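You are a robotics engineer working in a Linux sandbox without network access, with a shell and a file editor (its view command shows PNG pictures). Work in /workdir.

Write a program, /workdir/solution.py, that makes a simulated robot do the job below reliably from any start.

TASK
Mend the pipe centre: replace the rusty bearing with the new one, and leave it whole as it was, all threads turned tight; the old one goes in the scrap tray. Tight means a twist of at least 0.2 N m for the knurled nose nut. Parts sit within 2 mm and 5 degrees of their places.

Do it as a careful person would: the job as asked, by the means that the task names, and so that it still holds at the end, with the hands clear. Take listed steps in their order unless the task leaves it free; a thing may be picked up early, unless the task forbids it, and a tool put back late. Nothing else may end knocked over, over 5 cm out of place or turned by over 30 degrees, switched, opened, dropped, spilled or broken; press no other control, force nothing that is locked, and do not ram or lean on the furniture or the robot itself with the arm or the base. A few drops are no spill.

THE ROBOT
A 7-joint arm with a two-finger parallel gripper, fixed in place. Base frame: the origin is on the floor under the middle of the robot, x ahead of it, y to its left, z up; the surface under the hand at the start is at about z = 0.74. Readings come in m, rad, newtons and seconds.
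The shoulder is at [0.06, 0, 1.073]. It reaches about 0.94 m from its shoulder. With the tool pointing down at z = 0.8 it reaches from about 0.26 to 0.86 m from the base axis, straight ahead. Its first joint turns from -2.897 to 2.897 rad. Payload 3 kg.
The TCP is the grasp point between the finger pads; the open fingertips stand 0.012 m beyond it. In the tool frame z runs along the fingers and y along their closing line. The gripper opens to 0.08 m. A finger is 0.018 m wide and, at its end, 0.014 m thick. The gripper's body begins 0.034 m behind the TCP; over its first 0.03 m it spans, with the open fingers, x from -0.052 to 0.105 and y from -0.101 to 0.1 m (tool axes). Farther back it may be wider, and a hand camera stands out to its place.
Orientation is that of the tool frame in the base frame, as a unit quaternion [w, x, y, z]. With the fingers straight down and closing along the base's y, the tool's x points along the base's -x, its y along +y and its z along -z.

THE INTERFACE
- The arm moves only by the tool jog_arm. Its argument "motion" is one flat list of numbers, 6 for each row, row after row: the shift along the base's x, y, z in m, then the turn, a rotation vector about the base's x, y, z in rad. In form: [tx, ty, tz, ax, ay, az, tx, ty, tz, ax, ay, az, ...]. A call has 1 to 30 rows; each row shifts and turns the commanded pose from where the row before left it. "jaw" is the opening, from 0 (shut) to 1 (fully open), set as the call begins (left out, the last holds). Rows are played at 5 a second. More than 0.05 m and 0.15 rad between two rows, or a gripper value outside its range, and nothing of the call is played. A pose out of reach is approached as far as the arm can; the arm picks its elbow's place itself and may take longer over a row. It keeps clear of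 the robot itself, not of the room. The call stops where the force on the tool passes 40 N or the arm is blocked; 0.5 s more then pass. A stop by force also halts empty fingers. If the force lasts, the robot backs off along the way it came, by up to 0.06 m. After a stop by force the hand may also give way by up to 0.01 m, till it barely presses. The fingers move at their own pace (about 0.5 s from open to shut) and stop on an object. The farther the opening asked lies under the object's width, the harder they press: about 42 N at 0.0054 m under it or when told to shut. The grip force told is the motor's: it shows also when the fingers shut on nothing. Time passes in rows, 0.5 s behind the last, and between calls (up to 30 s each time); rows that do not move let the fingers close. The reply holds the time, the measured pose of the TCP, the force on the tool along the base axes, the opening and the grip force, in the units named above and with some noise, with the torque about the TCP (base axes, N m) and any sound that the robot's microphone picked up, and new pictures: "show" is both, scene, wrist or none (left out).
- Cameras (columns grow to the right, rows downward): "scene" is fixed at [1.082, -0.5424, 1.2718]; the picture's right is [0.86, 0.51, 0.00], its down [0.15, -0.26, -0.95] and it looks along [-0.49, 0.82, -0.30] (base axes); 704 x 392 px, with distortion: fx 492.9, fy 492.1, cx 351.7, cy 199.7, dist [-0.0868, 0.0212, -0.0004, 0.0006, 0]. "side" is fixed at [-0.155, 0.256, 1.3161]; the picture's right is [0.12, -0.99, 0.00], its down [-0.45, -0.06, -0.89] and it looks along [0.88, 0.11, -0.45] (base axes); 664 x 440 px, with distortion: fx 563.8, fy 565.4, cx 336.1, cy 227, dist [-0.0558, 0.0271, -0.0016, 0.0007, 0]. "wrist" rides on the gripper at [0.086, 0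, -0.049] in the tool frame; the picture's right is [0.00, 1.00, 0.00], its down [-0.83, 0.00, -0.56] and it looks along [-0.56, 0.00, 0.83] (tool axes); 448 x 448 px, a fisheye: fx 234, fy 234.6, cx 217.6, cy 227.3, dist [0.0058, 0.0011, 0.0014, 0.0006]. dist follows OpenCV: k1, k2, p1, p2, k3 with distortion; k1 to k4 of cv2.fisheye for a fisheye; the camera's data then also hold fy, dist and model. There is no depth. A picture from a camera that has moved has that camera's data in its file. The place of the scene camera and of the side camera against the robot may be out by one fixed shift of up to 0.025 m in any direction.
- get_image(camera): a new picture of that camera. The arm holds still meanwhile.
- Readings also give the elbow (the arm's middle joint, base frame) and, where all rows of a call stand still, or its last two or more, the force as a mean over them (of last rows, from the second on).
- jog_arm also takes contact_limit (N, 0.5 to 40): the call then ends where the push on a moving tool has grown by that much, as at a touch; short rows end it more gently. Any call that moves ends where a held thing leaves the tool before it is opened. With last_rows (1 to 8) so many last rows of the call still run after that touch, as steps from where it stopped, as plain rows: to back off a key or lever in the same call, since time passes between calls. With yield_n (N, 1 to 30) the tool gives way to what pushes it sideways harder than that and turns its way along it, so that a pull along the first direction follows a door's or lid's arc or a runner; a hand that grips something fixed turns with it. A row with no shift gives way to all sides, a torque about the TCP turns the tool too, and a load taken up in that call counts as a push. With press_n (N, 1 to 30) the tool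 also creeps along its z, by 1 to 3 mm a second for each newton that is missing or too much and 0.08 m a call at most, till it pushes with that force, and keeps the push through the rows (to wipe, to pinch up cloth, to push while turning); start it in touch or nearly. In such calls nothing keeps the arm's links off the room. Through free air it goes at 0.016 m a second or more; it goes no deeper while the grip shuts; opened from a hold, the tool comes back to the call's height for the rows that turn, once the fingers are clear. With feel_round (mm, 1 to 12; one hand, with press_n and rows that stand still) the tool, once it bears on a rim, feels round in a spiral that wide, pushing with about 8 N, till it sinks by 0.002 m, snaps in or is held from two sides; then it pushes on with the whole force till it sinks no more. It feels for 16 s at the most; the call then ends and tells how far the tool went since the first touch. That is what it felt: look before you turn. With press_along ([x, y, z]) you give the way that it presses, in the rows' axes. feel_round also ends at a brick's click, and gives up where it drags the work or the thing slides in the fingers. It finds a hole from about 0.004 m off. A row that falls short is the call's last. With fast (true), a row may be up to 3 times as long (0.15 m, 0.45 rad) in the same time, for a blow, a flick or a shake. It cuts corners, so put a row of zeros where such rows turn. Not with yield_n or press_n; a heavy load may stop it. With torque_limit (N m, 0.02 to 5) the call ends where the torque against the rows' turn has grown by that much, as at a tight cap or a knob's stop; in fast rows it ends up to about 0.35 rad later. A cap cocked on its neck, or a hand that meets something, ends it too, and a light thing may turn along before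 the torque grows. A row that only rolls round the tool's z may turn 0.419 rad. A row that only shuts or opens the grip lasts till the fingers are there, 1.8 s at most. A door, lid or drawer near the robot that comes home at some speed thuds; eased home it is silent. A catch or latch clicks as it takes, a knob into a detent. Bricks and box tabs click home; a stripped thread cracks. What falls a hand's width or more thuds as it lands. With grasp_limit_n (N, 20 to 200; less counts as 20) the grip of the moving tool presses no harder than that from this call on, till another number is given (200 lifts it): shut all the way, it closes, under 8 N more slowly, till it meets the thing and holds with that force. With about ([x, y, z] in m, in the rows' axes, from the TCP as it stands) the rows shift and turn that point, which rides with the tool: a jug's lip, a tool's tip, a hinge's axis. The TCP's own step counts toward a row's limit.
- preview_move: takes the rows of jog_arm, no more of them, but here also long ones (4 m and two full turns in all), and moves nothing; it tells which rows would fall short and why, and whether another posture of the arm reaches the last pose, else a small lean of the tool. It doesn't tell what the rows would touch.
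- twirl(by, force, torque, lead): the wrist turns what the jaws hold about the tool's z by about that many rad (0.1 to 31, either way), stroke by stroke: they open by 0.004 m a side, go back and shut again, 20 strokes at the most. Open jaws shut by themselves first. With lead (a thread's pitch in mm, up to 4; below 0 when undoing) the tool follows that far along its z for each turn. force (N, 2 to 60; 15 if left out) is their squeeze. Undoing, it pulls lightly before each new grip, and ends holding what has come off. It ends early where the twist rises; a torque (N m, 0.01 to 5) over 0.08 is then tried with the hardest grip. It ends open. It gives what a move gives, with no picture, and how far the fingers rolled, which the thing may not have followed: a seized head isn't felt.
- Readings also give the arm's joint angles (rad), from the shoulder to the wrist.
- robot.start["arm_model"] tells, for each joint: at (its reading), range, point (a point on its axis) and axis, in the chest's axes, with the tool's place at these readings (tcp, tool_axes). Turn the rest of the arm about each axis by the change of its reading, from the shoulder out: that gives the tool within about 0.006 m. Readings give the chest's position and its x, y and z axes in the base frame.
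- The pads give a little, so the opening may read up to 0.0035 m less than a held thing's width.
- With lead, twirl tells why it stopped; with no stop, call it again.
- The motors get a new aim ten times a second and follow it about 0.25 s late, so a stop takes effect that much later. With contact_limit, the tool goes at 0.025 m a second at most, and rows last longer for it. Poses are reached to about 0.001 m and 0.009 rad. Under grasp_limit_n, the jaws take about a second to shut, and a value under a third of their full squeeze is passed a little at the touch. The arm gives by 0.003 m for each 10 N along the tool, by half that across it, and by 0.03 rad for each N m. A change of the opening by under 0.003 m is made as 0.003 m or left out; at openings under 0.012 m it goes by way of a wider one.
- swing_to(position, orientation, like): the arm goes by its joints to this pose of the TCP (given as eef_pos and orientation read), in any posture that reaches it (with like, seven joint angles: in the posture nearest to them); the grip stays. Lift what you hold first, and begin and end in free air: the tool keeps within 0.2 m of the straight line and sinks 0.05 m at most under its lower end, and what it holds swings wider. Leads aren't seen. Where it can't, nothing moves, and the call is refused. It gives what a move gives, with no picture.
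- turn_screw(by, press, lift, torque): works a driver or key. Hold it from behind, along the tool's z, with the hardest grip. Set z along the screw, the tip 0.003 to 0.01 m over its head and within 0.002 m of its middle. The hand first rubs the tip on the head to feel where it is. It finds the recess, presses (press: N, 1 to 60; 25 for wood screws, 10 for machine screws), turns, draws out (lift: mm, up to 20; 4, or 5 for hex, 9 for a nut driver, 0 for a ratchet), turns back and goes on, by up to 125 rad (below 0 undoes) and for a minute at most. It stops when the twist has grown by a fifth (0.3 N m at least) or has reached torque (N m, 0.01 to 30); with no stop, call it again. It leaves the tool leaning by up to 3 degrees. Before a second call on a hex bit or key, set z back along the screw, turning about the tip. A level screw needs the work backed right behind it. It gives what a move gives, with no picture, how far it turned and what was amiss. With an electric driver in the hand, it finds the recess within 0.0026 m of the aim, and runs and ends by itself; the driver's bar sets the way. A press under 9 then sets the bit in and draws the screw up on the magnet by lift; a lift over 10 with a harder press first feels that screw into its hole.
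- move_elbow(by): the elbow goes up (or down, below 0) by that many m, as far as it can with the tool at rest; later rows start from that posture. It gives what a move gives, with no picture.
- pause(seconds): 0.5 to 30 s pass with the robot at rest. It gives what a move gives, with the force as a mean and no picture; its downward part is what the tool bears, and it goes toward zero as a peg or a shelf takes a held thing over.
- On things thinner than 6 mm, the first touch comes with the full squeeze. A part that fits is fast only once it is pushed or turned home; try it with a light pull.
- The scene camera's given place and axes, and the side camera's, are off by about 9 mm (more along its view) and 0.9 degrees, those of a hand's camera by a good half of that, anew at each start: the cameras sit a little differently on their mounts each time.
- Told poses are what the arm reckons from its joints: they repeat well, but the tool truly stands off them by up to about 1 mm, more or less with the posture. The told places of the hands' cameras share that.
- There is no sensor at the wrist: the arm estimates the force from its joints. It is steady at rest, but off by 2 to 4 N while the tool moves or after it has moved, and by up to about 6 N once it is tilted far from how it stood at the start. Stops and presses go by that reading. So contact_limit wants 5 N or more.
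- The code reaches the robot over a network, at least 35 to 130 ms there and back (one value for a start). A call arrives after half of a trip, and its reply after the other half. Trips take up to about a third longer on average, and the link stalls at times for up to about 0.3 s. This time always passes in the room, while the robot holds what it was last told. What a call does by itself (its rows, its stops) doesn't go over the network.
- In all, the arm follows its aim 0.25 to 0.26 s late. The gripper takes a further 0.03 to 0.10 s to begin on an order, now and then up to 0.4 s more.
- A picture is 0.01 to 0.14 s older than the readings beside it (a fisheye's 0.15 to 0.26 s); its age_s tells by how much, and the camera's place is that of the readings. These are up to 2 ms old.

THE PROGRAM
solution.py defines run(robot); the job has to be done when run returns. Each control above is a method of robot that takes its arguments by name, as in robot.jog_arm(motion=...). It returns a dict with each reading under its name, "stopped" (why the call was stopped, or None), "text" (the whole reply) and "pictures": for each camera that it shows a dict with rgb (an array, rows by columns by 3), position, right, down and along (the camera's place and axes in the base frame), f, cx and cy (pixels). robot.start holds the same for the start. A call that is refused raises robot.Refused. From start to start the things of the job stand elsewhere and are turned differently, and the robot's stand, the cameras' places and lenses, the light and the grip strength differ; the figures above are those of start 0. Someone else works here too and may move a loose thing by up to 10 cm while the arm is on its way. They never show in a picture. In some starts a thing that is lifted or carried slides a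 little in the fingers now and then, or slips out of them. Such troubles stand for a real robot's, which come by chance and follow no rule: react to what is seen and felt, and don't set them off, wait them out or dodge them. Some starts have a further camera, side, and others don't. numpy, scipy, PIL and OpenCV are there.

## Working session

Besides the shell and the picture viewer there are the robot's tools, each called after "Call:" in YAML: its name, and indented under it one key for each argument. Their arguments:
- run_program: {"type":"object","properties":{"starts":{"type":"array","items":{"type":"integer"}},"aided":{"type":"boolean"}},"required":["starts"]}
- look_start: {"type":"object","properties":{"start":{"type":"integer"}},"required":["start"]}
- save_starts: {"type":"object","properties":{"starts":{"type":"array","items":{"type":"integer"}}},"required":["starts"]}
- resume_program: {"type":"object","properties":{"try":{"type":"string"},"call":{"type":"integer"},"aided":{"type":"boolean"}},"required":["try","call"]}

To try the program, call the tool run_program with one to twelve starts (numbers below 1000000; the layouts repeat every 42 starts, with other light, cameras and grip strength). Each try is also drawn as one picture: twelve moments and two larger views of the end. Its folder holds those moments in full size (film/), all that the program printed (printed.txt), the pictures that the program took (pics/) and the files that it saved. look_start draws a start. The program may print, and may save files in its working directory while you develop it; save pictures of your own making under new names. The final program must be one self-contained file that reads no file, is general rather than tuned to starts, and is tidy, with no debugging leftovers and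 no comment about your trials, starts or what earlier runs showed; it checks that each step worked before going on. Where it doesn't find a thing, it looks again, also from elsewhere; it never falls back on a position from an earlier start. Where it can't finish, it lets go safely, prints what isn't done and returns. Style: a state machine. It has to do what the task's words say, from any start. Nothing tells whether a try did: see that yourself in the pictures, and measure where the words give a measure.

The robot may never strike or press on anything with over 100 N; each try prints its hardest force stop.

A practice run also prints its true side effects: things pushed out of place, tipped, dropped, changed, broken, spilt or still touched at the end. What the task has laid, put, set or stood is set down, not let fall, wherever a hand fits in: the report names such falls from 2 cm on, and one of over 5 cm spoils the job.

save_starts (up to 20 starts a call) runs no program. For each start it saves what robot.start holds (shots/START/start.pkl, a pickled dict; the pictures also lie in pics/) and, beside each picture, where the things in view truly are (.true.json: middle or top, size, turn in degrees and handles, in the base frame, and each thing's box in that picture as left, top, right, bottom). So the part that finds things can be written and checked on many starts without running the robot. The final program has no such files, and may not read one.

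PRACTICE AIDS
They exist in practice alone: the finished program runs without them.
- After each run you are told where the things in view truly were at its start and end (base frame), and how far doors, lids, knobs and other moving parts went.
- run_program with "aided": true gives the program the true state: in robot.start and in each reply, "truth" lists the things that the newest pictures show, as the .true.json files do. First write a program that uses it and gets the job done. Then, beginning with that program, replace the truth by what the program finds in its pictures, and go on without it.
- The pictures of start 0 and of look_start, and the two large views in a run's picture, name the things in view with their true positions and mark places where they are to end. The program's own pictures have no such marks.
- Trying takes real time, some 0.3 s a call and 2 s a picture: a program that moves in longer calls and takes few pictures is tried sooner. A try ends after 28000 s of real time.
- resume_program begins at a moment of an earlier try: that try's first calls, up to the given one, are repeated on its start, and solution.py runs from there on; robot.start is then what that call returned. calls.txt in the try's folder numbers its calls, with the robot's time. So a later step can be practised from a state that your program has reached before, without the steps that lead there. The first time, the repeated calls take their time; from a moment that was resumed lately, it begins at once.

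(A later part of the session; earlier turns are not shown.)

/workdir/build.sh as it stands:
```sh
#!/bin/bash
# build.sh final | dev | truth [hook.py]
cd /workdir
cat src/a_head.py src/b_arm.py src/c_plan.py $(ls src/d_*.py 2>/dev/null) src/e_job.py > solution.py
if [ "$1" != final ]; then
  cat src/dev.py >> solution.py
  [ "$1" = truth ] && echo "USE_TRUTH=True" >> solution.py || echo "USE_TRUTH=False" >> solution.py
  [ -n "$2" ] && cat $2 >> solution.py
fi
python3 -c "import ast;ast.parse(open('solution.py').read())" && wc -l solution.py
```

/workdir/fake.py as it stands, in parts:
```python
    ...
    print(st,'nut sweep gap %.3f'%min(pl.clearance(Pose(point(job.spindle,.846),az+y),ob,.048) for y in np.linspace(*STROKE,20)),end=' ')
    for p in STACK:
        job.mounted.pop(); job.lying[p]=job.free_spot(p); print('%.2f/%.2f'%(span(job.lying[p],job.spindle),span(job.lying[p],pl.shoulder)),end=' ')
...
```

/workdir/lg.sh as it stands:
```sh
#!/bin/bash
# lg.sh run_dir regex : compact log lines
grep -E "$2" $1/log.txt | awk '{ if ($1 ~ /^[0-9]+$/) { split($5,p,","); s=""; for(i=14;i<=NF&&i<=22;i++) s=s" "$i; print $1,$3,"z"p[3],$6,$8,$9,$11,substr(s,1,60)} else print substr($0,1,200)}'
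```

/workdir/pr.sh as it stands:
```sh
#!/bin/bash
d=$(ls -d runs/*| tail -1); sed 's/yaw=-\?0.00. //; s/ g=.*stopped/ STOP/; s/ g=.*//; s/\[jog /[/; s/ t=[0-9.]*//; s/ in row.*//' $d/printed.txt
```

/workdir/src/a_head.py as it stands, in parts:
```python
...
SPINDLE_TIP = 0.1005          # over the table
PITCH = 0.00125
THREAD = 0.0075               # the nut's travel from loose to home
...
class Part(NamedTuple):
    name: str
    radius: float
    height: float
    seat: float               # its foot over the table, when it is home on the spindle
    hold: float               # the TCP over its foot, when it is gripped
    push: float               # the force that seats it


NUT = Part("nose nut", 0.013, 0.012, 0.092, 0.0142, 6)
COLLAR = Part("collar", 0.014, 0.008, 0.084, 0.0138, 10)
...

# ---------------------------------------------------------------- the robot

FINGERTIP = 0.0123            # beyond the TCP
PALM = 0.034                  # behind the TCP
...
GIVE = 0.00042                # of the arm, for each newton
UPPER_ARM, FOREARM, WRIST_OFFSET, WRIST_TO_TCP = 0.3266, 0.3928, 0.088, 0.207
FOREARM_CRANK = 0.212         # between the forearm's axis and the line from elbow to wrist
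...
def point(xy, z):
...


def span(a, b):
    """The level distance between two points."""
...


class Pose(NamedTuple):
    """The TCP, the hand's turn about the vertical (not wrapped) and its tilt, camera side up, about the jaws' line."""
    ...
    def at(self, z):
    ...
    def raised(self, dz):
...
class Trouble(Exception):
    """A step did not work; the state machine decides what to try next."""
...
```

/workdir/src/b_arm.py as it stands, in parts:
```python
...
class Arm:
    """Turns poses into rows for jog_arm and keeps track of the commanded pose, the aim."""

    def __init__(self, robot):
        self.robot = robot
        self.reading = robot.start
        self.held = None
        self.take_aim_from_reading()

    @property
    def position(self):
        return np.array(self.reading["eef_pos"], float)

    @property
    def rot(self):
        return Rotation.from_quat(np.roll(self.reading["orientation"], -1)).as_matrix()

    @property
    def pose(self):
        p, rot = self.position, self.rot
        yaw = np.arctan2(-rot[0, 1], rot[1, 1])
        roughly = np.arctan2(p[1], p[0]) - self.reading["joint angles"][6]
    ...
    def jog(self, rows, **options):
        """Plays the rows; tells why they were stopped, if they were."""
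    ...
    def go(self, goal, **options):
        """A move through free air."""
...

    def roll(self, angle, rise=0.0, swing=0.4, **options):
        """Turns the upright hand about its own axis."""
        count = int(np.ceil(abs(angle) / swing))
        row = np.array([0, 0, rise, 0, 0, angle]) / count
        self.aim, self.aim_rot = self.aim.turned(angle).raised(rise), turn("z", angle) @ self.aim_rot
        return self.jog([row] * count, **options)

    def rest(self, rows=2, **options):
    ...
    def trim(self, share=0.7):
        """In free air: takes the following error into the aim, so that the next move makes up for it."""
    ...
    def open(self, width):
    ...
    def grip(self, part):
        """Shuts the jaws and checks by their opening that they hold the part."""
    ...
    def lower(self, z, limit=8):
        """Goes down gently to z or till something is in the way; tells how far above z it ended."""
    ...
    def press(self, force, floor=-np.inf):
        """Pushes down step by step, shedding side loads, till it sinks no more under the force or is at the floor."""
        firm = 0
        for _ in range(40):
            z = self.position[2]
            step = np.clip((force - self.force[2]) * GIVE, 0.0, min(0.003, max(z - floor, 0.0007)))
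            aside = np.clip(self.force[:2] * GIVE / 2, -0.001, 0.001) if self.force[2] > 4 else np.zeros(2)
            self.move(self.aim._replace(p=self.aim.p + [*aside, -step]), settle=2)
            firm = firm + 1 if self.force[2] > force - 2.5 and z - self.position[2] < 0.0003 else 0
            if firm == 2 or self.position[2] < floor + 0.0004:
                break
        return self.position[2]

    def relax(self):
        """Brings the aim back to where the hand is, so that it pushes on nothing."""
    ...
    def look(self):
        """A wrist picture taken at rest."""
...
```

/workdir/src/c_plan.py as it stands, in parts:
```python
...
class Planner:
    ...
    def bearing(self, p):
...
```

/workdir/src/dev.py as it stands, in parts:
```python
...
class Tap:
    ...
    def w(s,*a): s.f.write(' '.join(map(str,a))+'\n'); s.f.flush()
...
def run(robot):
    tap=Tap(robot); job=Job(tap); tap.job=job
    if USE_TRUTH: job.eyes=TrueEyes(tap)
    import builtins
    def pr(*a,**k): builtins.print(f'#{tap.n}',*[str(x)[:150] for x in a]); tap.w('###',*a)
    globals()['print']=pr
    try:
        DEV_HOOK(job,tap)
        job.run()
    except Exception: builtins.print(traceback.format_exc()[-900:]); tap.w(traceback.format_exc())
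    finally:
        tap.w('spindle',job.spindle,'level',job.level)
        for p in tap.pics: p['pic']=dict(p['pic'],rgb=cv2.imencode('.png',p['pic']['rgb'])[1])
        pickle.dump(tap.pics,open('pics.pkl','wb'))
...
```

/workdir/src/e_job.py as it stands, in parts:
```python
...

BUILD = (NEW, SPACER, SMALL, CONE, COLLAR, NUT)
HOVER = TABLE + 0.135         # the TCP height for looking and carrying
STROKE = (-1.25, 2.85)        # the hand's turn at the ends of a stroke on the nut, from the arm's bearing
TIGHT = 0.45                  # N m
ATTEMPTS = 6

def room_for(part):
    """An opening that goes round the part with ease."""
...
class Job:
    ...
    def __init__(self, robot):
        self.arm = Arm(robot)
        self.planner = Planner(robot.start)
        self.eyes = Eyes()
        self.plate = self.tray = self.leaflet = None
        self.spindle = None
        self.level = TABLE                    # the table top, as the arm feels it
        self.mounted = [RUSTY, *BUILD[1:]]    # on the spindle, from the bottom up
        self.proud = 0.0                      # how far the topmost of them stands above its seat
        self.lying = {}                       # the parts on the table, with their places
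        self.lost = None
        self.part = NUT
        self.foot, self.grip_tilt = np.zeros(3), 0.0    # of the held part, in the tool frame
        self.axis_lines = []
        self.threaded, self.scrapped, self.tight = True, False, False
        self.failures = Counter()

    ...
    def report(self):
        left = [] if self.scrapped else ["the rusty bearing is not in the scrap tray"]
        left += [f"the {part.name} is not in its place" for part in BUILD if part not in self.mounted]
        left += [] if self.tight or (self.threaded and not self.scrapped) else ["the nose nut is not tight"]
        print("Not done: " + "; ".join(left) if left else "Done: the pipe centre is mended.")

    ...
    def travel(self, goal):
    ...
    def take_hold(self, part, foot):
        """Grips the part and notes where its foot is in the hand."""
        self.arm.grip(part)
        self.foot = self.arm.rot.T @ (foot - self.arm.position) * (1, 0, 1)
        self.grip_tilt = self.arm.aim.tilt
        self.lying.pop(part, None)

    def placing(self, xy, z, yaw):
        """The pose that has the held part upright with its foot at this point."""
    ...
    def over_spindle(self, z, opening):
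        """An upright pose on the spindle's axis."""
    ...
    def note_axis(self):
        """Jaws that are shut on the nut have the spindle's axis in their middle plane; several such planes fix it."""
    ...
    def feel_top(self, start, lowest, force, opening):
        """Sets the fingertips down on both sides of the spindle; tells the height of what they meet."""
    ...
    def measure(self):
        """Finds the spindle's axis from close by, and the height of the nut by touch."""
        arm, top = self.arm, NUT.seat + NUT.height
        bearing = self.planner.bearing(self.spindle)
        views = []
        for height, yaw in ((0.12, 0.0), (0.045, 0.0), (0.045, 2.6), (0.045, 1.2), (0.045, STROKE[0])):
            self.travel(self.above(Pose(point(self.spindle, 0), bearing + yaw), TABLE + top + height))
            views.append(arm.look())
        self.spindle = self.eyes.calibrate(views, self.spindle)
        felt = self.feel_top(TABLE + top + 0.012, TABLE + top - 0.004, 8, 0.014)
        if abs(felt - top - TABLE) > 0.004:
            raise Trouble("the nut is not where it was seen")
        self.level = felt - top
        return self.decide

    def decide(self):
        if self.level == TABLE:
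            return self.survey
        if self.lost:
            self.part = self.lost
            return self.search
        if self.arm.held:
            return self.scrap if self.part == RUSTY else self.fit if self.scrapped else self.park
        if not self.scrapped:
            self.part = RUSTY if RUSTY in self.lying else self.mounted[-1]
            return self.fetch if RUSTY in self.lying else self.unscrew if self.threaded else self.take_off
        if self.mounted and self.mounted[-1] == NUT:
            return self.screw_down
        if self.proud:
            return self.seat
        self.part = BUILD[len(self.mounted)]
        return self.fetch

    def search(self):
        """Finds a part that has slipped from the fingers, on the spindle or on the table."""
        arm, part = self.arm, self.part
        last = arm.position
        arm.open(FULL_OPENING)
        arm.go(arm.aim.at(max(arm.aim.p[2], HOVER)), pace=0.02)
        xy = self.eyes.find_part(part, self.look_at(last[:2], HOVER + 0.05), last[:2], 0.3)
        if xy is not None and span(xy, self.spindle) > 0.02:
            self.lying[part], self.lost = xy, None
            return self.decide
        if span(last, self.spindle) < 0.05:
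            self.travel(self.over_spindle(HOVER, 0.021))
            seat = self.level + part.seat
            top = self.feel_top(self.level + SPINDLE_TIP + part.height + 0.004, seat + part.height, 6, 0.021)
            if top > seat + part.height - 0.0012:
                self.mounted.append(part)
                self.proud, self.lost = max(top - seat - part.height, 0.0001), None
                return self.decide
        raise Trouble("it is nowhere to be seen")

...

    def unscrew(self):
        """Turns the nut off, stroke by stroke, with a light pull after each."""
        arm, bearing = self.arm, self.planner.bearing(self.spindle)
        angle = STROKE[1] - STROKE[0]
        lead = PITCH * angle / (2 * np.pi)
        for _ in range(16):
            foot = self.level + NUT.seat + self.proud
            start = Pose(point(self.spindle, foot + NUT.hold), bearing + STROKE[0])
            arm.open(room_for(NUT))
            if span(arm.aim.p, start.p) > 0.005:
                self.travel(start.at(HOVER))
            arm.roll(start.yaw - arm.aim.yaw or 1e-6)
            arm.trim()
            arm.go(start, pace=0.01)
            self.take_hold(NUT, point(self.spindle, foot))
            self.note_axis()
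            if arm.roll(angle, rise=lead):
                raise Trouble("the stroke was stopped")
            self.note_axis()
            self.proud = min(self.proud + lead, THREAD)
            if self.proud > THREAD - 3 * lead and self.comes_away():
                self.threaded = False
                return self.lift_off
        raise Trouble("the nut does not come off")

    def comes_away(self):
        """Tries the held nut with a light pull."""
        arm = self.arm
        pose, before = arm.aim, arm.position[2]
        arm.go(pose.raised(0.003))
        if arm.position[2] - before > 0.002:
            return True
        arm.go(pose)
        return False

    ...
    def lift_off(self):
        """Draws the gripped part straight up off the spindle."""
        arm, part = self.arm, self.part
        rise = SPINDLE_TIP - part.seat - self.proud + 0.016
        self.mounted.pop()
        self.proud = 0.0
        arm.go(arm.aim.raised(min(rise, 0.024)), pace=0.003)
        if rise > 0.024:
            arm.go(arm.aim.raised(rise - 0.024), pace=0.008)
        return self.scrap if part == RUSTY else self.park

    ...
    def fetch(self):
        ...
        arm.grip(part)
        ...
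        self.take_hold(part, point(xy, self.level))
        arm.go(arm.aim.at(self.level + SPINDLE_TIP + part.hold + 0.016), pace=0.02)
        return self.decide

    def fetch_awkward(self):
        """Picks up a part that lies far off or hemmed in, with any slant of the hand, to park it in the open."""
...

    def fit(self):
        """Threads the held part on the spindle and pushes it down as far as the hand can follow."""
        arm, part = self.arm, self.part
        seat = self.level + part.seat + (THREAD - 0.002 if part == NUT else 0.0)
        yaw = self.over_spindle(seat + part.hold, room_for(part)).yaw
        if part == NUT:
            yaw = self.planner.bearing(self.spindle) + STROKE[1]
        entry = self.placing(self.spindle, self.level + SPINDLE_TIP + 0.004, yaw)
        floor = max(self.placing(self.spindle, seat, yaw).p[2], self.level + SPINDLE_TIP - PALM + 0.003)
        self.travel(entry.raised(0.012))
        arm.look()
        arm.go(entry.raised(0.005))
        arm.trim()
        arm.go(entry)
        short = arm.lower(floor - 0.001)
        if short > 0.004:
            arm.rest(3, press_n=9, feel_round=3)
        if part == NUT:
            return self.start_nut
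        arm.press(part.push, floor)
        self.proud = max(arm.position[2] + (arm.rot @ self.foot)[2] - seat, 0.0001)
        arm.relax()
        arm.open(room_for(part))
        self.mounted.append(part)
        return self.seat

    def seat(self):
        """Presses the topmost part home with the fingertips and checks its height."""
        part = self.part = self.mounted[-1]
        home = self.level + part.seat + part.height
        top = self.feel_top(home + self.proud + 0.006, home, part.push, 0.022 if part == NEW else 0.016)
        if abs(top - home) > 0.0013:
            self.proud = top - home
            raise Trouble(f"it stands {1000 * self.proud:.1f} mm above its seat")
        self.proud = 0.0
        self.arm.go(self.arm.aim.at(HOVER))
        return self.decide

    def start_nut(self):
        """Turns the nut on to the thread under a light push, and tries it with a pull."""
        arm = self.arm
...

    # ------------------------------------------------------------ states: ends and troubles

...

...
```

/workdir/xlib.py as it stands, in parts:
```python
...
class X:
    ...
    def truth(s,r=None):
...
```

```bash
cd /workdir && grep -h "feel_round" runs/013_start*/log.txt | sed 's/.*stopped/stopped/' | cut -c1-260 | sort | uniq -c | head; python3 - <<'E'
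s=open('src/a_head.py').read()
s=s.replace('''    hold: float  ''','''    rim: float                # its foot over the table, when it meets the last edge on its way there
    hold: float  ''')
old=s[s.index('NUT = Part('):s.index('\n# ---------------------------------------------------------------- the robot')]
s=s.replace(old,'''NUT = Part("nose nut", 0.013, 0.012, 0.092, 0.1020, 0.0142, 5)
COLLAR = Part("collar", 0.014, 0.008, 0.084, 0.1005, 0.0138, 10)
CONE = Part("cone", 0.029, 0.041, 0.042, 0.0560, 0.0265, 20)
SMALL = Part("small bearing", 0.016, 0.010, 0.068, 0.0835, 0.0142, 33)
SPACER = Part("spacer", 0.013, 0.012, 0.056, 0.0675, 0.0142, 10)
RUSTY = Part("rusty bearing", 0.020, 0.012, 0.044, 0.0675, 0.0142, 33)
NEW = Part("new bearing", 0.020, 0.012, 0.044, 0.0675, 0.0160, 33)
BUILD = (NEW, SPACER, SMALL, CONE, COLLAR, NUT)
''')
s=s.replace("UPPER_ARM, FOREARM,","TWIST_GIVE = 0.03             # of the arm, for each N m\nUPPER_ARM, FOREARM,")
open('src/a_head.py','w').write(s)

s=open('src/b_arm.py').read()
s=s.replace("0.0, min(0.003, max(z - floor, 0.0007)))","0.0, 0.004)")
s=s.replace("self.position[2] < floor + 0.0004","self.position[2] < floor")
s=s.replace('''        count = int(np.ceil(abs(angle) / swing))
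''','''        count = int(abs(angle) / swing) + 1
''')
s=s.replace('''    @property
    def twist(self):
        return self.reading["wrist_torque"][2]
''','''    @property
    def twist(self):
        """The twist on the upright hand: the mean of the arm's estimate and of what its lag behind the aim tells."""
        return (self.reading["wrist_torque"][2] + (self.pose.yaw - self.aim.yaw) / TWIST_GIVE) / 2
''')
s=s.replace("def roll(self, angle, rise=0.0, swing=0.4, **options):","def roll(self, angle, rise=0.0, swing=0.4):")
s=s.replace("        return self.jog([row] * count, **options)\n","        if self.jog([row] * count):\n            raise Trouble(\"a turn of the hand was stopped\")\n")
open('src/b_arm.py','w').write(s)

s=open('src/e_job.py').read()
s=s.replace("BUILD = (NEW, SPACER, SMALL, CONE, COLLAR, NUT)\n","")
s=s.replace("TIGHT = 0.45                  # N m\n","STROKE_ANGLE = STROKE[1] - STROKE[0]\nSTROKE_LEAD = PITCH * STROKE_ANGLE / (2 * np.pi)\nTIGHT = 0.2                   # N m\n")
s=s.replace("        self.threaded, self.scrapped, self.tight = True, False, False\n","        self.threaded, self.tight = True, True\n        self.measured = self.scrapped = self.centred = self.misfit = False\n")
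s=s.replace("        left += [] if self.tight or (self.threaded and not self.scrapped) else","        left += [] if self.tight else")
s=s.replace("        self.level = felt - top\n","        self.level, self.measured = felt - top, True\n")
s=s.replace("        self.grip_tilt = self.arm.aim.tilt\n","        self.grip_tilt, self.centred = self.arm.aim.tilt, False\n")
old=s[s.index("    def decide(self):"):s.index("    def search(self):")]
s=s.replace(old,'''    def decide(self):
        """Picks the next step from where the parts are."""
        if not self.measured:
            return self.survey
        if self.lost:
            return self.search
        if self.arm.held:
            return self.scrap if self.part == RUSTY else self.fit if self.centred else self.park
        if RUSTY in self.lying:
            self.part = RUSTY
            return self.fetch
        if not self.scrapped or self.misfit:
            self.part = self.mounted[-1]
            return self.unscrew if self.threaded else self.take_off
        if self.threaded:
            return self.finish if self.tight else self.screw_down
        if self.proud:
            return self.seat
        self.part = BUILD[len(self.mounted)]
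        return self.fetch

''')
s=s.replace('''                self.proud, self.lost = max(top - seat - part.height, 0.0001), None
''','''                self.proud, self.lost = max(top - seat - part.height, 0.0001), None
                self.misfit = part == NUT or part.seat + self.proud > part.rim - 0.0015
''')
old=s[s.index("    def unscrew(self):"):s.index("    def comes_away(self):")]
s=s.replace(old,'''    def stroke(self, way):
        """Takes a fresh grip of the nut and turns it one stroke: up the thread for a way of 1, down for -1."""
        arm, foot = self.arm, self.level + NUT.seat + self.proud
        self.over_nut(STROKE[way < 0])
        self.take_hold(NUT, point(self.spindle, foot))
        self.note_axis()
        rise = np.clip(self.proud + way * STROKE_LEAD, 0, THREAD) - self.proud
        arm.roll(way * STROKE_ANGLE, rise)
        self.note_axis()
        self.proud += rise

    def over_nut(self, turned):
        """Brings the open jaws round the nut, turned so far from the arm's bearing."""
        arm = self.arm
        pose = Pose(point(self.spindle, self.level + NUT.seat + self.proud + NUT.hold),
                    self.planner.bearing(self.spindle) + turned)
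        arm.open(room_for(NUT))
        if span(arm.aim.p, pose.p) > 0.005 or abs(arm.aim.tilt) > 0.03:
            self.travel(pose.at(HOVER))
        arm.roll(pose.yaw - arm.aim.yaw)
        arm.trim()
        arm.go(pose, pace=0.01)

    def unscrew(self):
        """Turns the nut off, stroke by stroke, till it comes away under a light pull."""
        self.tight = False
        for _ in range(16):
            self.stroke(1)
            if self.proud > THREAD - 3 * STROKE_LEAD and self.comes_away():
                self.threaded = False
                return self.lift_off
        raise Trouble("the nut does not come off")

''')
s=s.replace('''        self.mounted.pop()
        self.proud = 0.0
''','''        self.mounted.pop()
        self.proud, self.misfit = 0.0, False
''')
s=s.replace('''        arm.go(arm.aim.at(self.level + SPINDLE_TIP + part.hold + 0.016), pace=0.02)
        return self.decide
''','''        arm.go(arm.aim.at(self.level + SPINDLE_TIP + part.hold + 0.016), pace=0.02)
        self.centred = True
        return self.decide
''')
old=s[s.index("    def fit(self):"):s.index("    # ------------------------------------------------------------ states: ends and troubles")]
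s=s.replace(old,'''    def fit(self):
        """Threads the held part on the spindle and pushes it down as far as the hand can follow."""
        arm, part = self.arm, self.part
        self.centred = False
        seat = self.level + part.seat + (THREAD - 0.002 if part == NUT else 0.0)
        yaw = self.over_spindle(seat + part.hold, room_for(part)).yaw
        if part == NUT:
            yaw = self.planner.bearing(self.spindle) + STROKE[1]
        entry = self.placing(self.spindle, self.level + SPINDLE_TIP + 0.004, yaw)
        floor = max(self.placing(self.spindle, seat, yaw).p[2], self.level + SPINDLE_TIP - PALM + 0.005)
        self.travel(entry.raised(0.012))
        arm.look()
        arm.go(entry.raised(0.005))
        arm.trim()
        arm.go(entry)
        arm.lower(floor - 0.001)
        if not self.past_rim():
            arm.rest(3, press_n=9, feel_round=4)
            arm.lower(floor - 0.001)
        if not self.past_rim():
            raise Trouble("it does not go on to the spindle")
        if part == NUT:
            return self.start_nut
        if arm.position[2] > floor + 0.002:
            arm.press(0.75 * part.push, floor + 0.002)
        self.mounted.append(part)
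        self.proud = max(self.foot_height() - part.seat, 0.0001)
        arm.relax()
        arm.open(room_for(part))
        return self.seat

    def foot_height(self):
        return self.arm.position[2] + (self.arm.rot @ self.foot)[2] - self.level

    def past_rim(self):
        return self.foot_height() < self.part.rim - 0.0015

    def seat(self):
        """Presses the topmost part home with the fingertips and checks its height."""
        part = self.part = self.mounted[-1]
        home = self.level + part.seat + part.height
        top = self.feel_top(home + self.proud + 0.006, home, part.push, 0.022 if part == NEW else 0.016)
        self.proud = top - home
        if abs(self.proud) > 0.0013:
            self.misfit = self.failures["seat", part] % 2 == 1
            raise Trouble(f"it stands {1000 * self.proud:.1f} mm above its seat")
        self.proud = 0.0
        self.arm.go(self.arm.aim.at(HOVER))
        return self.decide

    def start_nut(self):
        """Turns the nut on to the thread under a light push, and tries it with a pull."""
        arm = self.arm
        for attempt in range(3):
            if attempt:
                self.over_nut(STROKE[1])
                self.take_hold(NUT, point(self.spindle, self.level + NUT.seat + self.proud))
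            self.proud = self.foot_height() - NUT.seat
            arm.press(NUT.push)
            arm.roll(-STROKE_ANGLE, -STROKE_LEAD, swing=0.25)
            arm.relax()
            pose = arm.aim
            if not self.comes_away():
                self.mounted.append(NUT)
                self.threaded, self.proud = True, THREAD - STROKE_LEAD
                arm.open(room_for(NUT))
                return self.screw_down
            arm.go(pose)
        raise Trouble("the thread does not catch")

    def screw_down(self):
        for _ in range(int(self.proud / STROKE_LEAD) + 2):
            self.stroke(-1)
        return self.tighten

    def tighten(self):
        """Turns the nut with the hardest grip till the pads slip, measures that twist, and feels that it is home."""
        arm, home = self.arm, self.level + NUT.seat + NUT.height

        def mean_twist():
            twists = []
            for _ in range(18):
                arm.roll(-0.06)
                twists.append(arm.twist)
            return np.mean(twists[4:])

        self.over_nut(1.4)
        idle = mean_twist()
        self.over_nut(1.4)
        arm.grip(NUT)
        twist = mean_twist() - idle
        arm.open(room_for(NUT))
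        self.proud = max(self.feel_top(home + THREAD + 0.003, home, 8, 0.014) - home, 0.0)
        if self.proud > 0.001:
            self.misfit = twist > TIGHT / 2
            raise Trouble(f"it stands {1000 * self.proud:.1f} mm above its seat")
        if twist < TIGHT:
            raise Trouble(f"it turns under {twist:.2f} N m")
        print(f"The nose nut holds against {twist:.2f} N m.")
        self.tight = True
        return self.decide

''')
open('src/e_job.py','w').write(s)
s=open('src/dev.py').read()
s=s.replace("        tap.w('spindle',","        tap.w('FINAL',{k:(v.get('centre'),v.get('yaw'),v.get('tilt')) for k,v in tap.truth.items()})\n        tap.w('spindle',")
open('src/dev.py','w').write(s)
E
sed -i 's/for p in STACK:/for p in BUILD[:0:-1]:/' fake.py; ./build.sh truth && python3 fake.py 4
```

```text
      1 stopped in row 3: it sank and bears again, or is held from two sides; the commanded pose is now the measured one the tool went since the first touch: [-0.0003, -0.0005, -0.0004]
      1 stopped in row 3: it sank and bears again, or is held from two sides; the commanded pose is now the measured one the tool went since the first touch: [-0.0005, -0.0004, -0.0003]
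      1 stopped in row 3: it sank and bears again, or is held from two sides; the commanded pose is now the measured one the tool went since the first touch: [-0.0007, -0.0002, -0.0017]
      1 stopped in row 3: it sank and bears again, or is held from two sides; the commanded pose is now the measured one the tool went since the first touch: [-0.0007, 0.0, -0.002]
1016 solution.py
4 nut sweep gap 0.025 0.15/0.61 0.15/0.71 0.16/0.64 0.22/0.61 0.23/0.52 rusty yaw 2.09 new yaw -0.79 tilt -10 gap [0.025 0.025 0.025] spare 0.013 0.9s
```

Call:
run_program:
  starts: [1,4,7,10,12,16,36,31,9,22]
  aided: true

```text
start 1: the program ran to its end; ended at 767 s after 622 calls; force stops 0; side effects: none; picture: runs/015_start1/film.png
truly, at the start (base frame, m): new bearing middle [0.439, 0.795, 0.746], turned -98.0 degrees; centre cone middle [0.488, 0.488, 0.802], turned -45.0 degrees; retaining collar middle [0.488, 0.488, 0.828], turned -45.0 degrees; knurled nose nut middle [0.488, 0.488, 0.838], turned -45.0 degrees; centre scrap top [0.663, 0.34, 0.744], turned -6.0 degrees; scrap tray middle [0.663, 0.34, 0.752], turned -6.0 degrees; leaflet middle [0.706, 0.589, 0.873], turned -47.0 degrees
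truly, at the end (base frame, m): new bearing middle [0.488, 0.488, 0.79], turned -128.0 degrees; centre cone middle [0.489, 0.488, 0.802], turned -45.0 degrees; retaining collar middle [0.488, 0.487, 0.828], turned -33.0 degrees; knurled nose nut middle [0.488, 0.488, 0.838], turned -154.0 degrees; rusty bearing middle [0.665, 0.334, 0.75], turned -112.0 degrees; centre scrap top [0.663, 0.34, 0.744], turned -6.0 degrees; leaflet middle [0.706, 0.589, 0.873], turned -47.0 degrees; scrap tray middle [0.663, 0.34, 0.752], turned -6.0 degrees
#553 tighten, nose nut: it turns under 0.20 N m
#620 The nose nut holds against 0.28 N m.
#622 Done: the pipe centre is mended.

start 4: the program ran to its end; ended at 719 s after 564 calls; force stops 0; side effects: none; picture: runs/015_start4/film.png
truly, at the start (base frame, m): new bearing middle [0.515, 0.669, 0.746], turned -138.0 degrees; centre cone middle [0.594, 0.523, 0.802], turned -45.0 degrees; retaining collar middle [0.594, 0.523, 0.828], turned -45.0 degrees; knurled nose nut middle [0.594, 0.523, 0.838], turned -45.0 degrees; centre scrap top [0.797, 0.308, 0.744], turned -29.0 degrees
truly, at the end (base frame, m): new bearing middle [0.594, 0.523, 0.79], turned -89.0 degrees; centre cone middle [0.594, 0.523, 0.802], turned -46.0 degrees; retaining collar middle [0.593, 0.523, 0.828], turned -64.0 degrees; knurled nose nut middle [0.594, 0.523, 0.838], turned 172.0 degrees; rusty bearing middle [0.802, 0.309, 0.75], turned -52.0 degrees; centre scrap top [0.797, 0.308, 0.744], turned -29.0 degrees; leaflet middle [0.793, 0.57, 0.873], turned -45.0 degrees; scrap tray middle [0.797, 0.308, 0.752], turned -29.0 degrees
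#562 The nose nut holds against 0.32 N m.
#564 Done: the pipe centre is mended.

start 7: the program ran to its end; ended at 693 s after 551 calls; force stops 0; side effects: none; picture: runs/015_start7/film.png
truly, at the start (base frame, m): new bearing middle [0.533, 0.395, 0.746], turned 76.0 degrees; centre cone middle [0.573, 0.502, 0.802], turned 135.0 degrees; retaining collar middle [0.573, 0.502, 0.828], turned 135.0 degrees; knurled nose nut middle [0.573, 0.502, 0.838], turned 135.0 degrees; centre scrap top [0.288, 0.718, 0.744], turned 143.0 degrees; shim case middle [0.007, 0.573, 0.757], turned 129.0 degrees
truly, at the end (base frame, m): new bearing middle [0.573, 0.502, 0.79], turned 51.0 degrees; centre cone middle [0.572, 0.502, 0.802], turned 150.0 degrees; retaining collar middle [0.572, 0.502, 0.828], turned 116.0 degrees; knurled nose nut middle [0.573, 0.502, 0.838], turned 80.0 degrees; rusty bearing middle [0.283, 0.714, 0.75], turned 58.0 degrees; centre scrap top [0.288, 0.718, 0.744], turned 143.0 degrees; leaflet middle [0.428, 0.264, 0.873], turned 140.0 degrees; scrap tray middle [0.288, 0.718, 0.752], turned 143.0 degrees
#159 park, small bearing: it slipped out of the fingers
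#549 The nose nut holds against 0.26 N m.
#551 Done: the pipe centre is mended.

start 10: the program ran to its end; ended at 721 s after 535 calls; force stops 0; side effects: none; picture: runs/015_start10/film.png
truly, at the start (base frame, m): new bearing middle [0.638, 0.398, 0.746], turned 111.0 degrees; centre cone middle [0.573, 0.502, 0.802], turned 135.0 degrees; retaining collar middle [0.573, 0.502, 0.828], turned 135.0 degrees; knurled nose nut middle [0.573, 0.502, 0.838], turned 135.0 degrees; centre scrap top [0.276, 0.618, 0.744], turned 151.0 degrees; shim case middle [0.007, 0.573, 0.757], turned 129.0 degrees; scrap tray middle [0.276, 0.618, 0.752], turned 151.0 degrees
truly, at the end (base frame, m): new bearing middle [0.573, 0.502, 0.79], turned 106.0 degrees; centre cone middle [0.573, 0.502, 0.802], turned 165.0 degrees; retaining collar middle [0.572, 0.503, 0.828], turned 146.0 degrees; knurled nose nut middle [0.573, 0.502, 0.838], turned -76.0 degrees; rusty bearing middle [0.276, 0.614, 0.75], turned 102.0 degrees; centre scrap top [0.276, 0.618, 0.744], turned 151.0 degrees; leaflet middle [0.46, 0.296, 0.873], turned 123.0 degrees; scrap tray middle [0.276, 0.618, 0.752], turned 151.0 degrees
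#533 The nose nut holds against 0.36 N m.
#535 Done: the pipe centre is mended.

start 12: the program ran to its end; ended at 773 s after 554 calls; force stops 0; side effects: none; picture: runs/015_start12/film.png
truly, at the start (base frame, m): new bearing middle [0.237, 0.82, 0.746], turned 52.0 degrees; centre cone middle [0.417, 0.559, 0.802], turned -45.0 degrees; retaining collar middle [0.417, 0.559, 0.828], turned -45.0 degrees; knurled nose nut middle [0.417, 0.559, 0.838], turned -45.0 degrees; centre scrap top [0.554, 0.355, 0.744], turned -10.0 degrees
truly, at the end (base frame, m): new bearing middle [0.417, 0.559, 0.79], turned 33.0 degrees; centre cone middle [0.417, 0.559, 0.802], turned -74.0 degrees; retaining collar middle [0.417, 0.559, 0.828], turned -33.0 degrees; knurled nose nut middle [0.417, 0.559, 0.838], turned 156.0 degrees; rusty bearing middle [0.553, 0.356, 0.75], turned -112.0 degrees; centre scrap top [0.554, 0.355, 0.744], turned -10.0 degrees; leaflet middle [0.558, 0.791, 0.873], turned -50.0 degrees; scrap tray middle [0.554, 0.355, 0.752], turned -10.0 degrees
#552 The nose nut holds against 0.36 N m.
#554 Done: the pipe centre is mended.

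start 16: the program ran to its end; ended at 307 s after 229 calls; force stops 1, the hardest at 40 N; side effects: none; picture: runs/015_start16/film.png
truly, at the start (base frame, m): new bearing middle [0.425, 0.675, 0.746], turned -120.0 degrees; centre cone middle [0.559, 0.488, 0.802], turned -45.0 degrees; retaining collar middle [0.559, 0.488, 0.828], turned -45.0 degrees; knurled nose nut middle [0.559, 0.488, 0.838], turned -45.0 degrees; centre scrap top [0.85, 0.311, 0.744], turned -7.0 degrees
truly, at the end (base frame, m): new bearing middle [0.425, 0.675, 0.746], turned -120.0 degrees; bearing spacer middle [0.579, 0.288, 0.746], turned -30.0 degrees; small front bearing middle [0.399, 0.528, 0.745], turned -46.0 degrees; centre cone middle [0.678, 0.41, 0.76], turned -41.0 degrees; retaining collar middle [0.419, 0.429, 0.744], turned -54.0 degrees; knurled nose nut middle [0.5, 0.349, 0.746], turned 127.0 degrees; rusty bearing middle [0.399, 0.327, 0.746], turned -60.0 degrees; centre scrap top [0.85, 0.311, 0.744], turned -7.0 degrees
#197 scrap, rusty bearing: the tray cannot be reached
#201 scrap, rusty bearing: the tray cannot be reached
#205 scrap, rusty bearing: the tray cannot be reached
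#209 scrap, rusty bearing: the tray cannot be reached
#213 scrap, rusty bearing: the tray cannot be reached
#216 scrap, rusty bearing: the tray cannot be reached
#229 Not done: the rusty bearing is not in the scrap tray; the new bearing is not in its place; the spacer is not in its place; the small bearing is not in

start 36: the program ran to its end; ended at 726 s after 568 calls; force stops 0; side effects: none; picture: runs/015_start36/film.png
truly, at the start (base frame, m): new bearing middle [0.666, 0.561, 0.746], turned -54.0 degrees; centre cone middle [0.594, 0.523, 0.802], turned -45.0 degrees; retaining collar middle [0.594, 0.523, 0.828], turned -45.0 degrees; knurled nose nut middle [0.594, 0.523, 0.838], turned -45.0 degrees; centre scrap top [0.735, 0.303, 0.744], turned -30.0 degrees
truly, at the end (base frame, m): new bearing middle [0.594, 0.523, 0.79], turned -82.0 degrees; centre cone middle [0.594, 0.523, 0.802], turned -75.0 degrees; retaining collar middle [0.594, 0.524, 0.828], turned -48.0 degrees; knurled nose nut middle [0.594, 0.523, 0.838], turned -18.0 degrees; rusty bearing middle [0.732, 0.296, 0.75], turned -126.0 degrees; centre scrap top [0.735, 0.303, 0.744], turned -30.0 degrees; leaflet middle [0.839, 0.675, 0.873], turned -64.0 degrees; scrap tray middle [0.735, 0.303, 0.752], turned -30.0 degrees
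#566 The nose nut holds against 0.27 N m.
#568 Done: the pipe centre is mended.

start 31: the program ran to its end; ended at 771 s after 596 calls; force stops 0; side effects: none; picture: runs/015_start31/film.png
truly, at the start (base frame, m): new bearing middle [0.498, 0.612, 0.746], turned -174.0 degrees; centre cone middle [0.453, 0.523, 0.802], turned -45.0 degrees; retaining collar middle [0.453, 0.523, 0.828], turned -45.0 degrees; knurled nose nut middle [0.453, 0.523, 0.838], turned -45.0 degrees; centre scrap top [0.699, 0.473, 0.744], turned -50.0 degrees
truly, at the end (base frame, m): new bearing middle [0.453, 0.523, 0.79], turned 161.0 degrees; centre cone middle [0.453, 0.523, 0.802], turned -60.0 degrees; retaining collar middle [0.452, 0.523, 0.828], turned -33.0 degrees; knurled nose nut middle [0.453, 0.523, 0.838], turned 108.0 degrees; rusty bearing middle [0.708, 0.478, 0.75], turned -17.0 degrees; centre scrap top [0.699, 0.473, 0.744], turned -50.0 degrees; leaflet middle [0.574, 0.794, 0.873], turned -36.0 degrees; scrap tray middle [0.699, 0.473, 0.752], turned -50.0 degrees
#252 fit, new bearing: it slipped out of the fingers
#269 fetch, new bearing: the jaws shut to 0 mm, which is not the new bearing
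#594 The nose nut holds against 0.28 N m.
#596 Done: the pipe centre is mended.

start 9: the program ran to its end; ended at 712 s after 526 calls; force stops 0; side effects: none; picture: runs/015_start9/film.png
truly, at the start (base frame, m): new bearing middle [0.59, 0.302, 0.746], turned -47.0 degrees; centre cone middle [0.64, 0.0, 0.802], turned -90.0 degrees; retaining collar middle [0.64, 0.0, 0.828], turned -90.0 degrees; knurled nose nut middle [0.64, 0.0, 0.838], turned -90.0 degrees; centre scrap top [0.544, -0.286, 0.744], turned -69.0 degrees; scrap tray middle [0.544, -0.286, 0.752], turned -69.0 degrees
truly, at the end (base frame, m): new bearing middle [0.64, 0.0, 0.79], turned -47.0 degrees; centre cone middle [0.64, 0.0, 0.802], turned -90.0 degrees; retaining collar middle [0.64, 0.001, 0.828], turned -154.0 degrees; knurled nose nut middle [0.64, 0.0, 0.838], turned 153.0 degrees; rusty bearing middle [0.539, -0.288, 0.75], turned -104.0 degrees; centre scrap top [0.544, -0.286, 0.744], turned -69.0 degrees; leaflet middle [0.845, -0.108, 0.873], turned -84.0 degrees; scrap tray middle [0.544, -0.286, 0.752], turned -69.0 degrees
#524 The nose nut holds against 0.34 N m.
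#526 Done: the pipe centre is mended.

start 22: the program ran to its end; ended at 679 s after 529 calls; force stops 1, the hardest at 40 N; side effects: none; picture: runs/015_start22/film.png
truly, at the start (base frame, m): new bearing middle [0.684, 0.192, 0.746], turned -49.0 degrees; centre cone middle [0.64, 0.05, 0.802], turned -90.0 degrees; retaining collar middle [0.64, 0.05, 0.828], turned -90.0 degrees; knurled nose nut middle [0.64, 0.05, 0.838], turned -90.0 degrees; centre scrap top [0.726, -0.26, 0.744], turned -78.0 degrees; scrap tray middle [0.726, -0.26, 0.752], turned -78.0 degrees
truly, at the end (base frame, m): new bearing middle [0.64, 0.05, 0.79], turned -46.0 degrees; centre cone middle [0.64, 0.05, 0.802], turned -167.0 degrees; retaining collar middle [0.639, 0.05, 0.828], turned -110.0 degrees; knurled nose nut middle [0.64, 0.05, 0.838], turned -85.0 degrees; rusty bearing middle [0.721, -0.261, 0.75], turned -149.0 degrees; centre scrap top [0.726, -0.26, 0.744], turned -78.0 degrees; leaflet middle [0.953, -0.061, 0.873], turned -98.0 degrees; scrap tray middle [0.726, -0.26, 0.752], turned -78.0 degrees
#527 The nose nut holds against 0.29 N m.
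#529 Done: the pipe centre is mended.
```

```bash
cd /workdir
for s in 16 22; do grep -B3 -A2 "40 N\|passed\|backed" runs/015_start$s/log.txt | cut -c1-330; done; echo; awk '($1>=156 && $1<=163) || /truth/ && c++<1' runs/015_start7/log.txt | cut -c1-200; echo; grep -n -A22 "^250 " runs/015_start31/log.txt | cut -c1-200; for s in 7 10 9 4; do grep "stroke.*roll" runs/015_start$s/log.txt | awk '{print $13}' | sort | uniq -c | tr '\n' ' '; echo; done
```

```text
121 t174 park.travel[collar] n6 p0.4191,0.4277,0.8755 e-0.2,0.2,0.5 y2.971(+0.004) t0.002 F-1,-0,-0.5 T-0.02 w26.5 g37 el-0.07  
122 t175 park.look.rest[collar] n1 p0.4192,0.4278,0.8754 e0.0,0.1,0.0 y2.971(+0.004) t0.002 F-1,-1,-0.6 T-0.02 w26.5 g37 el-0.07 {'show': 'wrist'} 
123 t176 park.set_down[collar] n6 p0.4189,0.4282,0.7716 e-0.4,0.7,-0.3 y2.971(+0.004) t0.004 F0,-2,0.0 T0.21 w26.5 g37 el-0.09  
124 t178 park.set_down.lower[collar] n6 p0.4191,0.4281,0.7542 e-0.2,0.6,5.3 y2.971(+0.004) t0.002 F2,-1,-0.4 T-0.01 w26.5 g37 el-0.09 {'contact_limit': 8} stopped in row 6: the force on the tool passed its limit at 40 N (the readings are from after the stop); the commanded pose is now the measured one
125 t179 park.set_down.lower[collar] n2 p0.4194,0.4285,0.7541 e0.3,0.4,5.2 y2.971(-0.000) t0.004 F0,-1,0.7 T-0.09 w26.5 g37 el-0.09 {'contact_limit': 8} stopped in row 2: the force on the tool changed by as much as was asked; the commanded pose now lies on the row's line, as far along as the tool got
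126 t180 park.set_down.relax[collar] n1 p0.4194,0.4284,0.7541 e0.0,-0.1,0.0 y2.971(-0.000) t0.004 F0,-1,0.3 T-0.08 w26.5 g37 el-0.09  
119 t174 park.travel[collar] n6 p0.4989,0.1104,0.8753 e-0.8,-0.1,0.3 y2.074(-0.003) t-0.002 F-1,0,-0.8 T0.10 w26.7 g50 el-0.01  
120 t175 park.look.rest[collar] n1 p0.4994,0.1103,0.8754 e0.3,-0.1,0.2 y2.076(-0.002) t-0.003 F-0,1,0.2 T0.13 w26.7 g50 el-0.01 {'show': 'wrist'} 
121 t177 park.set_down[collar] n6 p0.5001,0.1102,0.7716 e0.4,-0.3,0.2 y2.076(-0.002) t-0.001 F-1,-0,2.4 T0.36 w26.7 g50 el-0.03  
122 t179 park.set_down.lower[collar] n6 p0.5001,0.1101,0.7537 e0.4,-0.4,5.3 y2.076(-0.002) t-0.003 F1,-1,1.2 T0.16 w26.7 g50 el-0.04 {'contact_limit': 8} stopped in row 6: the force on the tool passed its limit at 40 N (the readings are from after the stop); the commanded pose is now the measured one
123 t180 park.set_down.lower[collar] n2 p0.5004,0.1102,0.7536 e0.3,0.1,5.2 y2.076(+0.000) t-0.003 F0,-2,2.1 T0.16 w26.7 g50 el-0.04 {'contact_limit': 8} stopped in row 2: the force on the tool changed by as much as was asked; the commanded pose now lies on the row's line, as far along as the tool got
124 t180 park.set_down.relax[collar] n1 p0.5004,0.1102,0.7536 e0.0,0.0,0.0 y2.076(+0.000) t-0.003 F0,-2,1.5 T0.14 w26.7 g50 el-0.04  

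156 t216 lift_off[small] n9 p0.5721,0.5017,0.8459 e-0.3,-0.6,0.1 y2.608(-0.000) t0.004 F-1,-2,-0.7 T-0.03 w30.6 g52 el-0.08  
157 t218 lift_off[small] n4 p0.5726,0.5018,0.8699 e0.2,-0.5,-0.4 y2.608(-0.000) t0.004 F-1,0,-0.7 T0.04 w30.6 g52 el-0.08  
158 t219 park.travel[small] n1 p0.5725,0.5020,0.8748 e0.1,-0.3,-0.2 y2.608(-0.000) t0.004 F1,-1,-1.5 T-0.09 w30.6 g52 el-0.08  
159 t220 park.travel[small] n6 p0.4930,0.6414,0.8745 e0.4,-0.7,-0.5 y2.551(+0.002) t-0.002 F-1,-2,0.0 T0.09 w0.0 g40 el-0.06  stopped in row 6: the held thing left the tool; the commanded pose is now 
160 t222 back_off.open.rest[small] n1 p0.4934,0.6413,0.8749 e0.4,-0.1,0.4 y2.551(-0.000) t-0.002 F-0,-1,0.8 T0.08 w54.0 g0 el-0.06 {'jaw': 0.6749999999999999} 
161 t223 back_off[small] n2 p0.4930,0.6409,0.8844 e0.0,-0.5,-0.6 y2.551(-0.000) t-0.002 F-0,-1,0.0 T-0.06 w54.0 g0 el-0.06  
162 t224 search.open.rest[small] n1 p0.4931,0.6409,0.8844 e0.1,-0.5,-0.6 y2.551(-0.000) t-0.002 F-0,-1,0.0 T-0.06 w80.0 g0 el-0.06 {'jaw': 1.0} 
163 t224 search[small] n1 p0.4931,0.6409,0.8844 e0.1,-0.5,-0.6 y2.551(-0.000) t-0.002 F-0,-1,0.0 T-0.06 w80.0 g0 el-0.06  
   truth {'name': 'small front bearing', 'centre': [0.503, 0.616, 0.745], 'size': [0.032, 0.032, 0.01], 'yaw': 137.0, 'tilt': 0, 'foot_top_z': [0.74, 0.75]}

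252:250 t354 fetch.take_hold.grip.rest[new] n1 p0.4944,0.2843,0.7552 e0.5,0.9,-0.0 y1.890(+0.002) t0.001 F-0,-0,-0.8 T0.14 w38.7 g44 el-0.02  
253-251 t356 fetch[new] n6 p0.4937,0.2839,0.8716 e-0.2,0.5,-0.1 y1.890(+0.002) t0.001 F-0,-0,-0.1 T-0.10 w38.7 g44 el-0.01  
254-252 t357 fit.travel[new] n9 p0.4812,0.3600,0.8718 e29.1,-163.2,0.1 y1.915(-0.060) t-0.004 F0,-1,-0.8 T-0.02 w0.0 g34 el-0.02  stopped in row 3: the held thing left the tool; the commanded pose is 
255-### fit, new bearing: it slipped out of the fingers
256-253 t359 back_off.open.rest[new] n1 p0.4813,0.3602,0.8718 e0.1,0.2,0.0 y1.915(+0.000) t-0.005 F0,-0,-0.5 T0.10 w62.0 g0 el-0.02 {'jaw': 0.775} 
257-254 t360 back_off[new] n2 p0.4812,0.3602,0.8852 e0.0,0.2,0.2 y1.915(+0.000) t-0.005 F-0,1,-1.7 T-0.03 w62.0 g0 el-0.02  
258-255 t361 search.open.rest[new] n1 p0.4813,0.3601,0.8849 e0.1,0.1,-0.1 y1.915(-0.000) t-0.004 F-0,1,-1.3 T-0.14 w80.0 g0 el-0.02 {'jaw': 1.0} 
259-256 t361 search[new] n1 p0.4812,0.3601,0.8849 e0.0,0.1,-0.1 y1.915(-0.000) t-0.004 F0,0,-1.2 T-0.12 w80.0 g0 el-0.02  
260-257 t362 search.look_at.travel[new] n1 p0.4812,0.3602,0.9244 e0.0,0.2,-0.6 y1.915(-0.000) t-0.004 F-1,0,-1.6 T-0.09 w80.0 g0 el-0.01  
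261-258 t363 search.look_at.travel[new] n1 p0.4811,0.3603,0.9248 e-0.1,0.1,-0.2 y2.014(-0.002) t0.003 F-1,-0,-0.4 T0.06 w80.0 g0 el-0.02  
262-259 t364 search.look_at.look.rest[new] n1 p0.4811,0.3603,0.9248 e-0.0,0.0,-0.1 y2.014(-0.002) t0.003 F-1,-0,-0.5 T0.08 w80.0 g0 el-0.02 {'show': 'wrist'} 
263-   truth {'name': 'new bearing', 'centre': [0.494, 0.309, 0.746], 'size': [0.04, 0.04, 0.012], 'yaw': 177.0, 'tilt': 0, 'foot_top_z': [0.74, 0.752]}
264-260 t364 fetch.open.rest[new] n1 p0.4811,0.3603,0.9248 e-0.0,0.0,-0.1 y2.014(-0.002) t0.003 F-1,-0,-0.5 T0.07 w80.0 g0 el-0.02 {'jaw': 1.0} 
265-261 t366 fetch.look_at.travel[new] n2 p0.4937,0.3102,0.9246 e0.2,0.6,-0.3 y1.936(+0.007) t-0.004 F0,0,0.0 T0.00 w80.0 g0 el-0.01  
266-262 t366 fetch.look_at.travel[new] n2 p0.4931,0.3100,0.8749 e-0.4,0.4,-0.1 y1.936(+0.007) t-0.001 F0,0,0.8 T0.15 w80.0 g0 el-0.02  
267-263 t367 fetch.look_at.look.rest[new] n1 p0.4931,0.3098,0.8751 e-0.1,-0.1,0.2 y1.936(+0.007) t-0.001 F-0,0,0.6 T0.17 w80.0 g0 el-0.02 {'show': 'wrist'} 
268-   truth {'name': 'new bearing', 'centre': [0.494, 0.309, 0.746], 'size': [0.04, 0.04, 0.012], 'yaw': 177.0, 'tilt': 0, 'foot_top_z': [0.74, 0.752]}
269-264 t368 fetch.open.rest[new] n1 p0.4931,0.3098,0.8751 e-0.1,-0.1,0.2 y1.926(-0.003) t-0.001 F-0,0,0.8 T0.15 w62.0 g0 el-0.02 {'jaw': 0.775} 
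270-265 t369 fetch.travel[new] n1 p0.4944,0.3092,0.8749 e0.0,-0.1,-0.1 y1.926(-0.002) t-0.001 F-1,1,0.3 T0.14 w62.0 g0 el-0.02  
271-266 t371 fetch.descend[new] n6 p0.4950,0.3096,0.7673 e0.6,0.3,0.1 y1.926(-0.002) t0.000 F-1,-1,0.7 T0.06 w62.0 g0 el-0.02  
272-267 t372 fetch.descend.lower[new] n4 p0.4948,0.3094,0.7556 e0.4,0.1,0.4 y1.926(-0.002) t0.001 F0,-0,0.7 T0.13 w62.0 g0 el-0.02 {'contact_limit': 10} 
273-268 t374 fetch.grip.rest[new] n1 p0.4948,0.3094,0.7556 e0.4,0.1,0.4 y1.926(-0.002) t0.001 F0,-0,0.7 T0.14 w0.0 g34 el-0.02 {'jaw': 0.0} 
274-269 t374 fetch.grip.rest[new] n1 p0.4948,0.3094,0.7556 e0.4,0.1,0.4 y1.926(-0.002) t0.001 F0,-0,0.7 T0.13 w0.0 g34 el-0.02  
      2 el+0.02       8 el+0.03      10 el-0.02      10 el-0.08       2 el-0.11       8 el-0.12 
     10 el+0.03      10 el+0.06       3 el-0.04       7 el-0.05       2 el-0.07       8 el-0.08 
      2 el+0.00      10 el-0.00       8 el-0.01       1 el-0.10       9 el-0.11      10 el-0.12 
     10 el+0.02      11 el+0.04      11 el-0.05      10 el-0.07 
```

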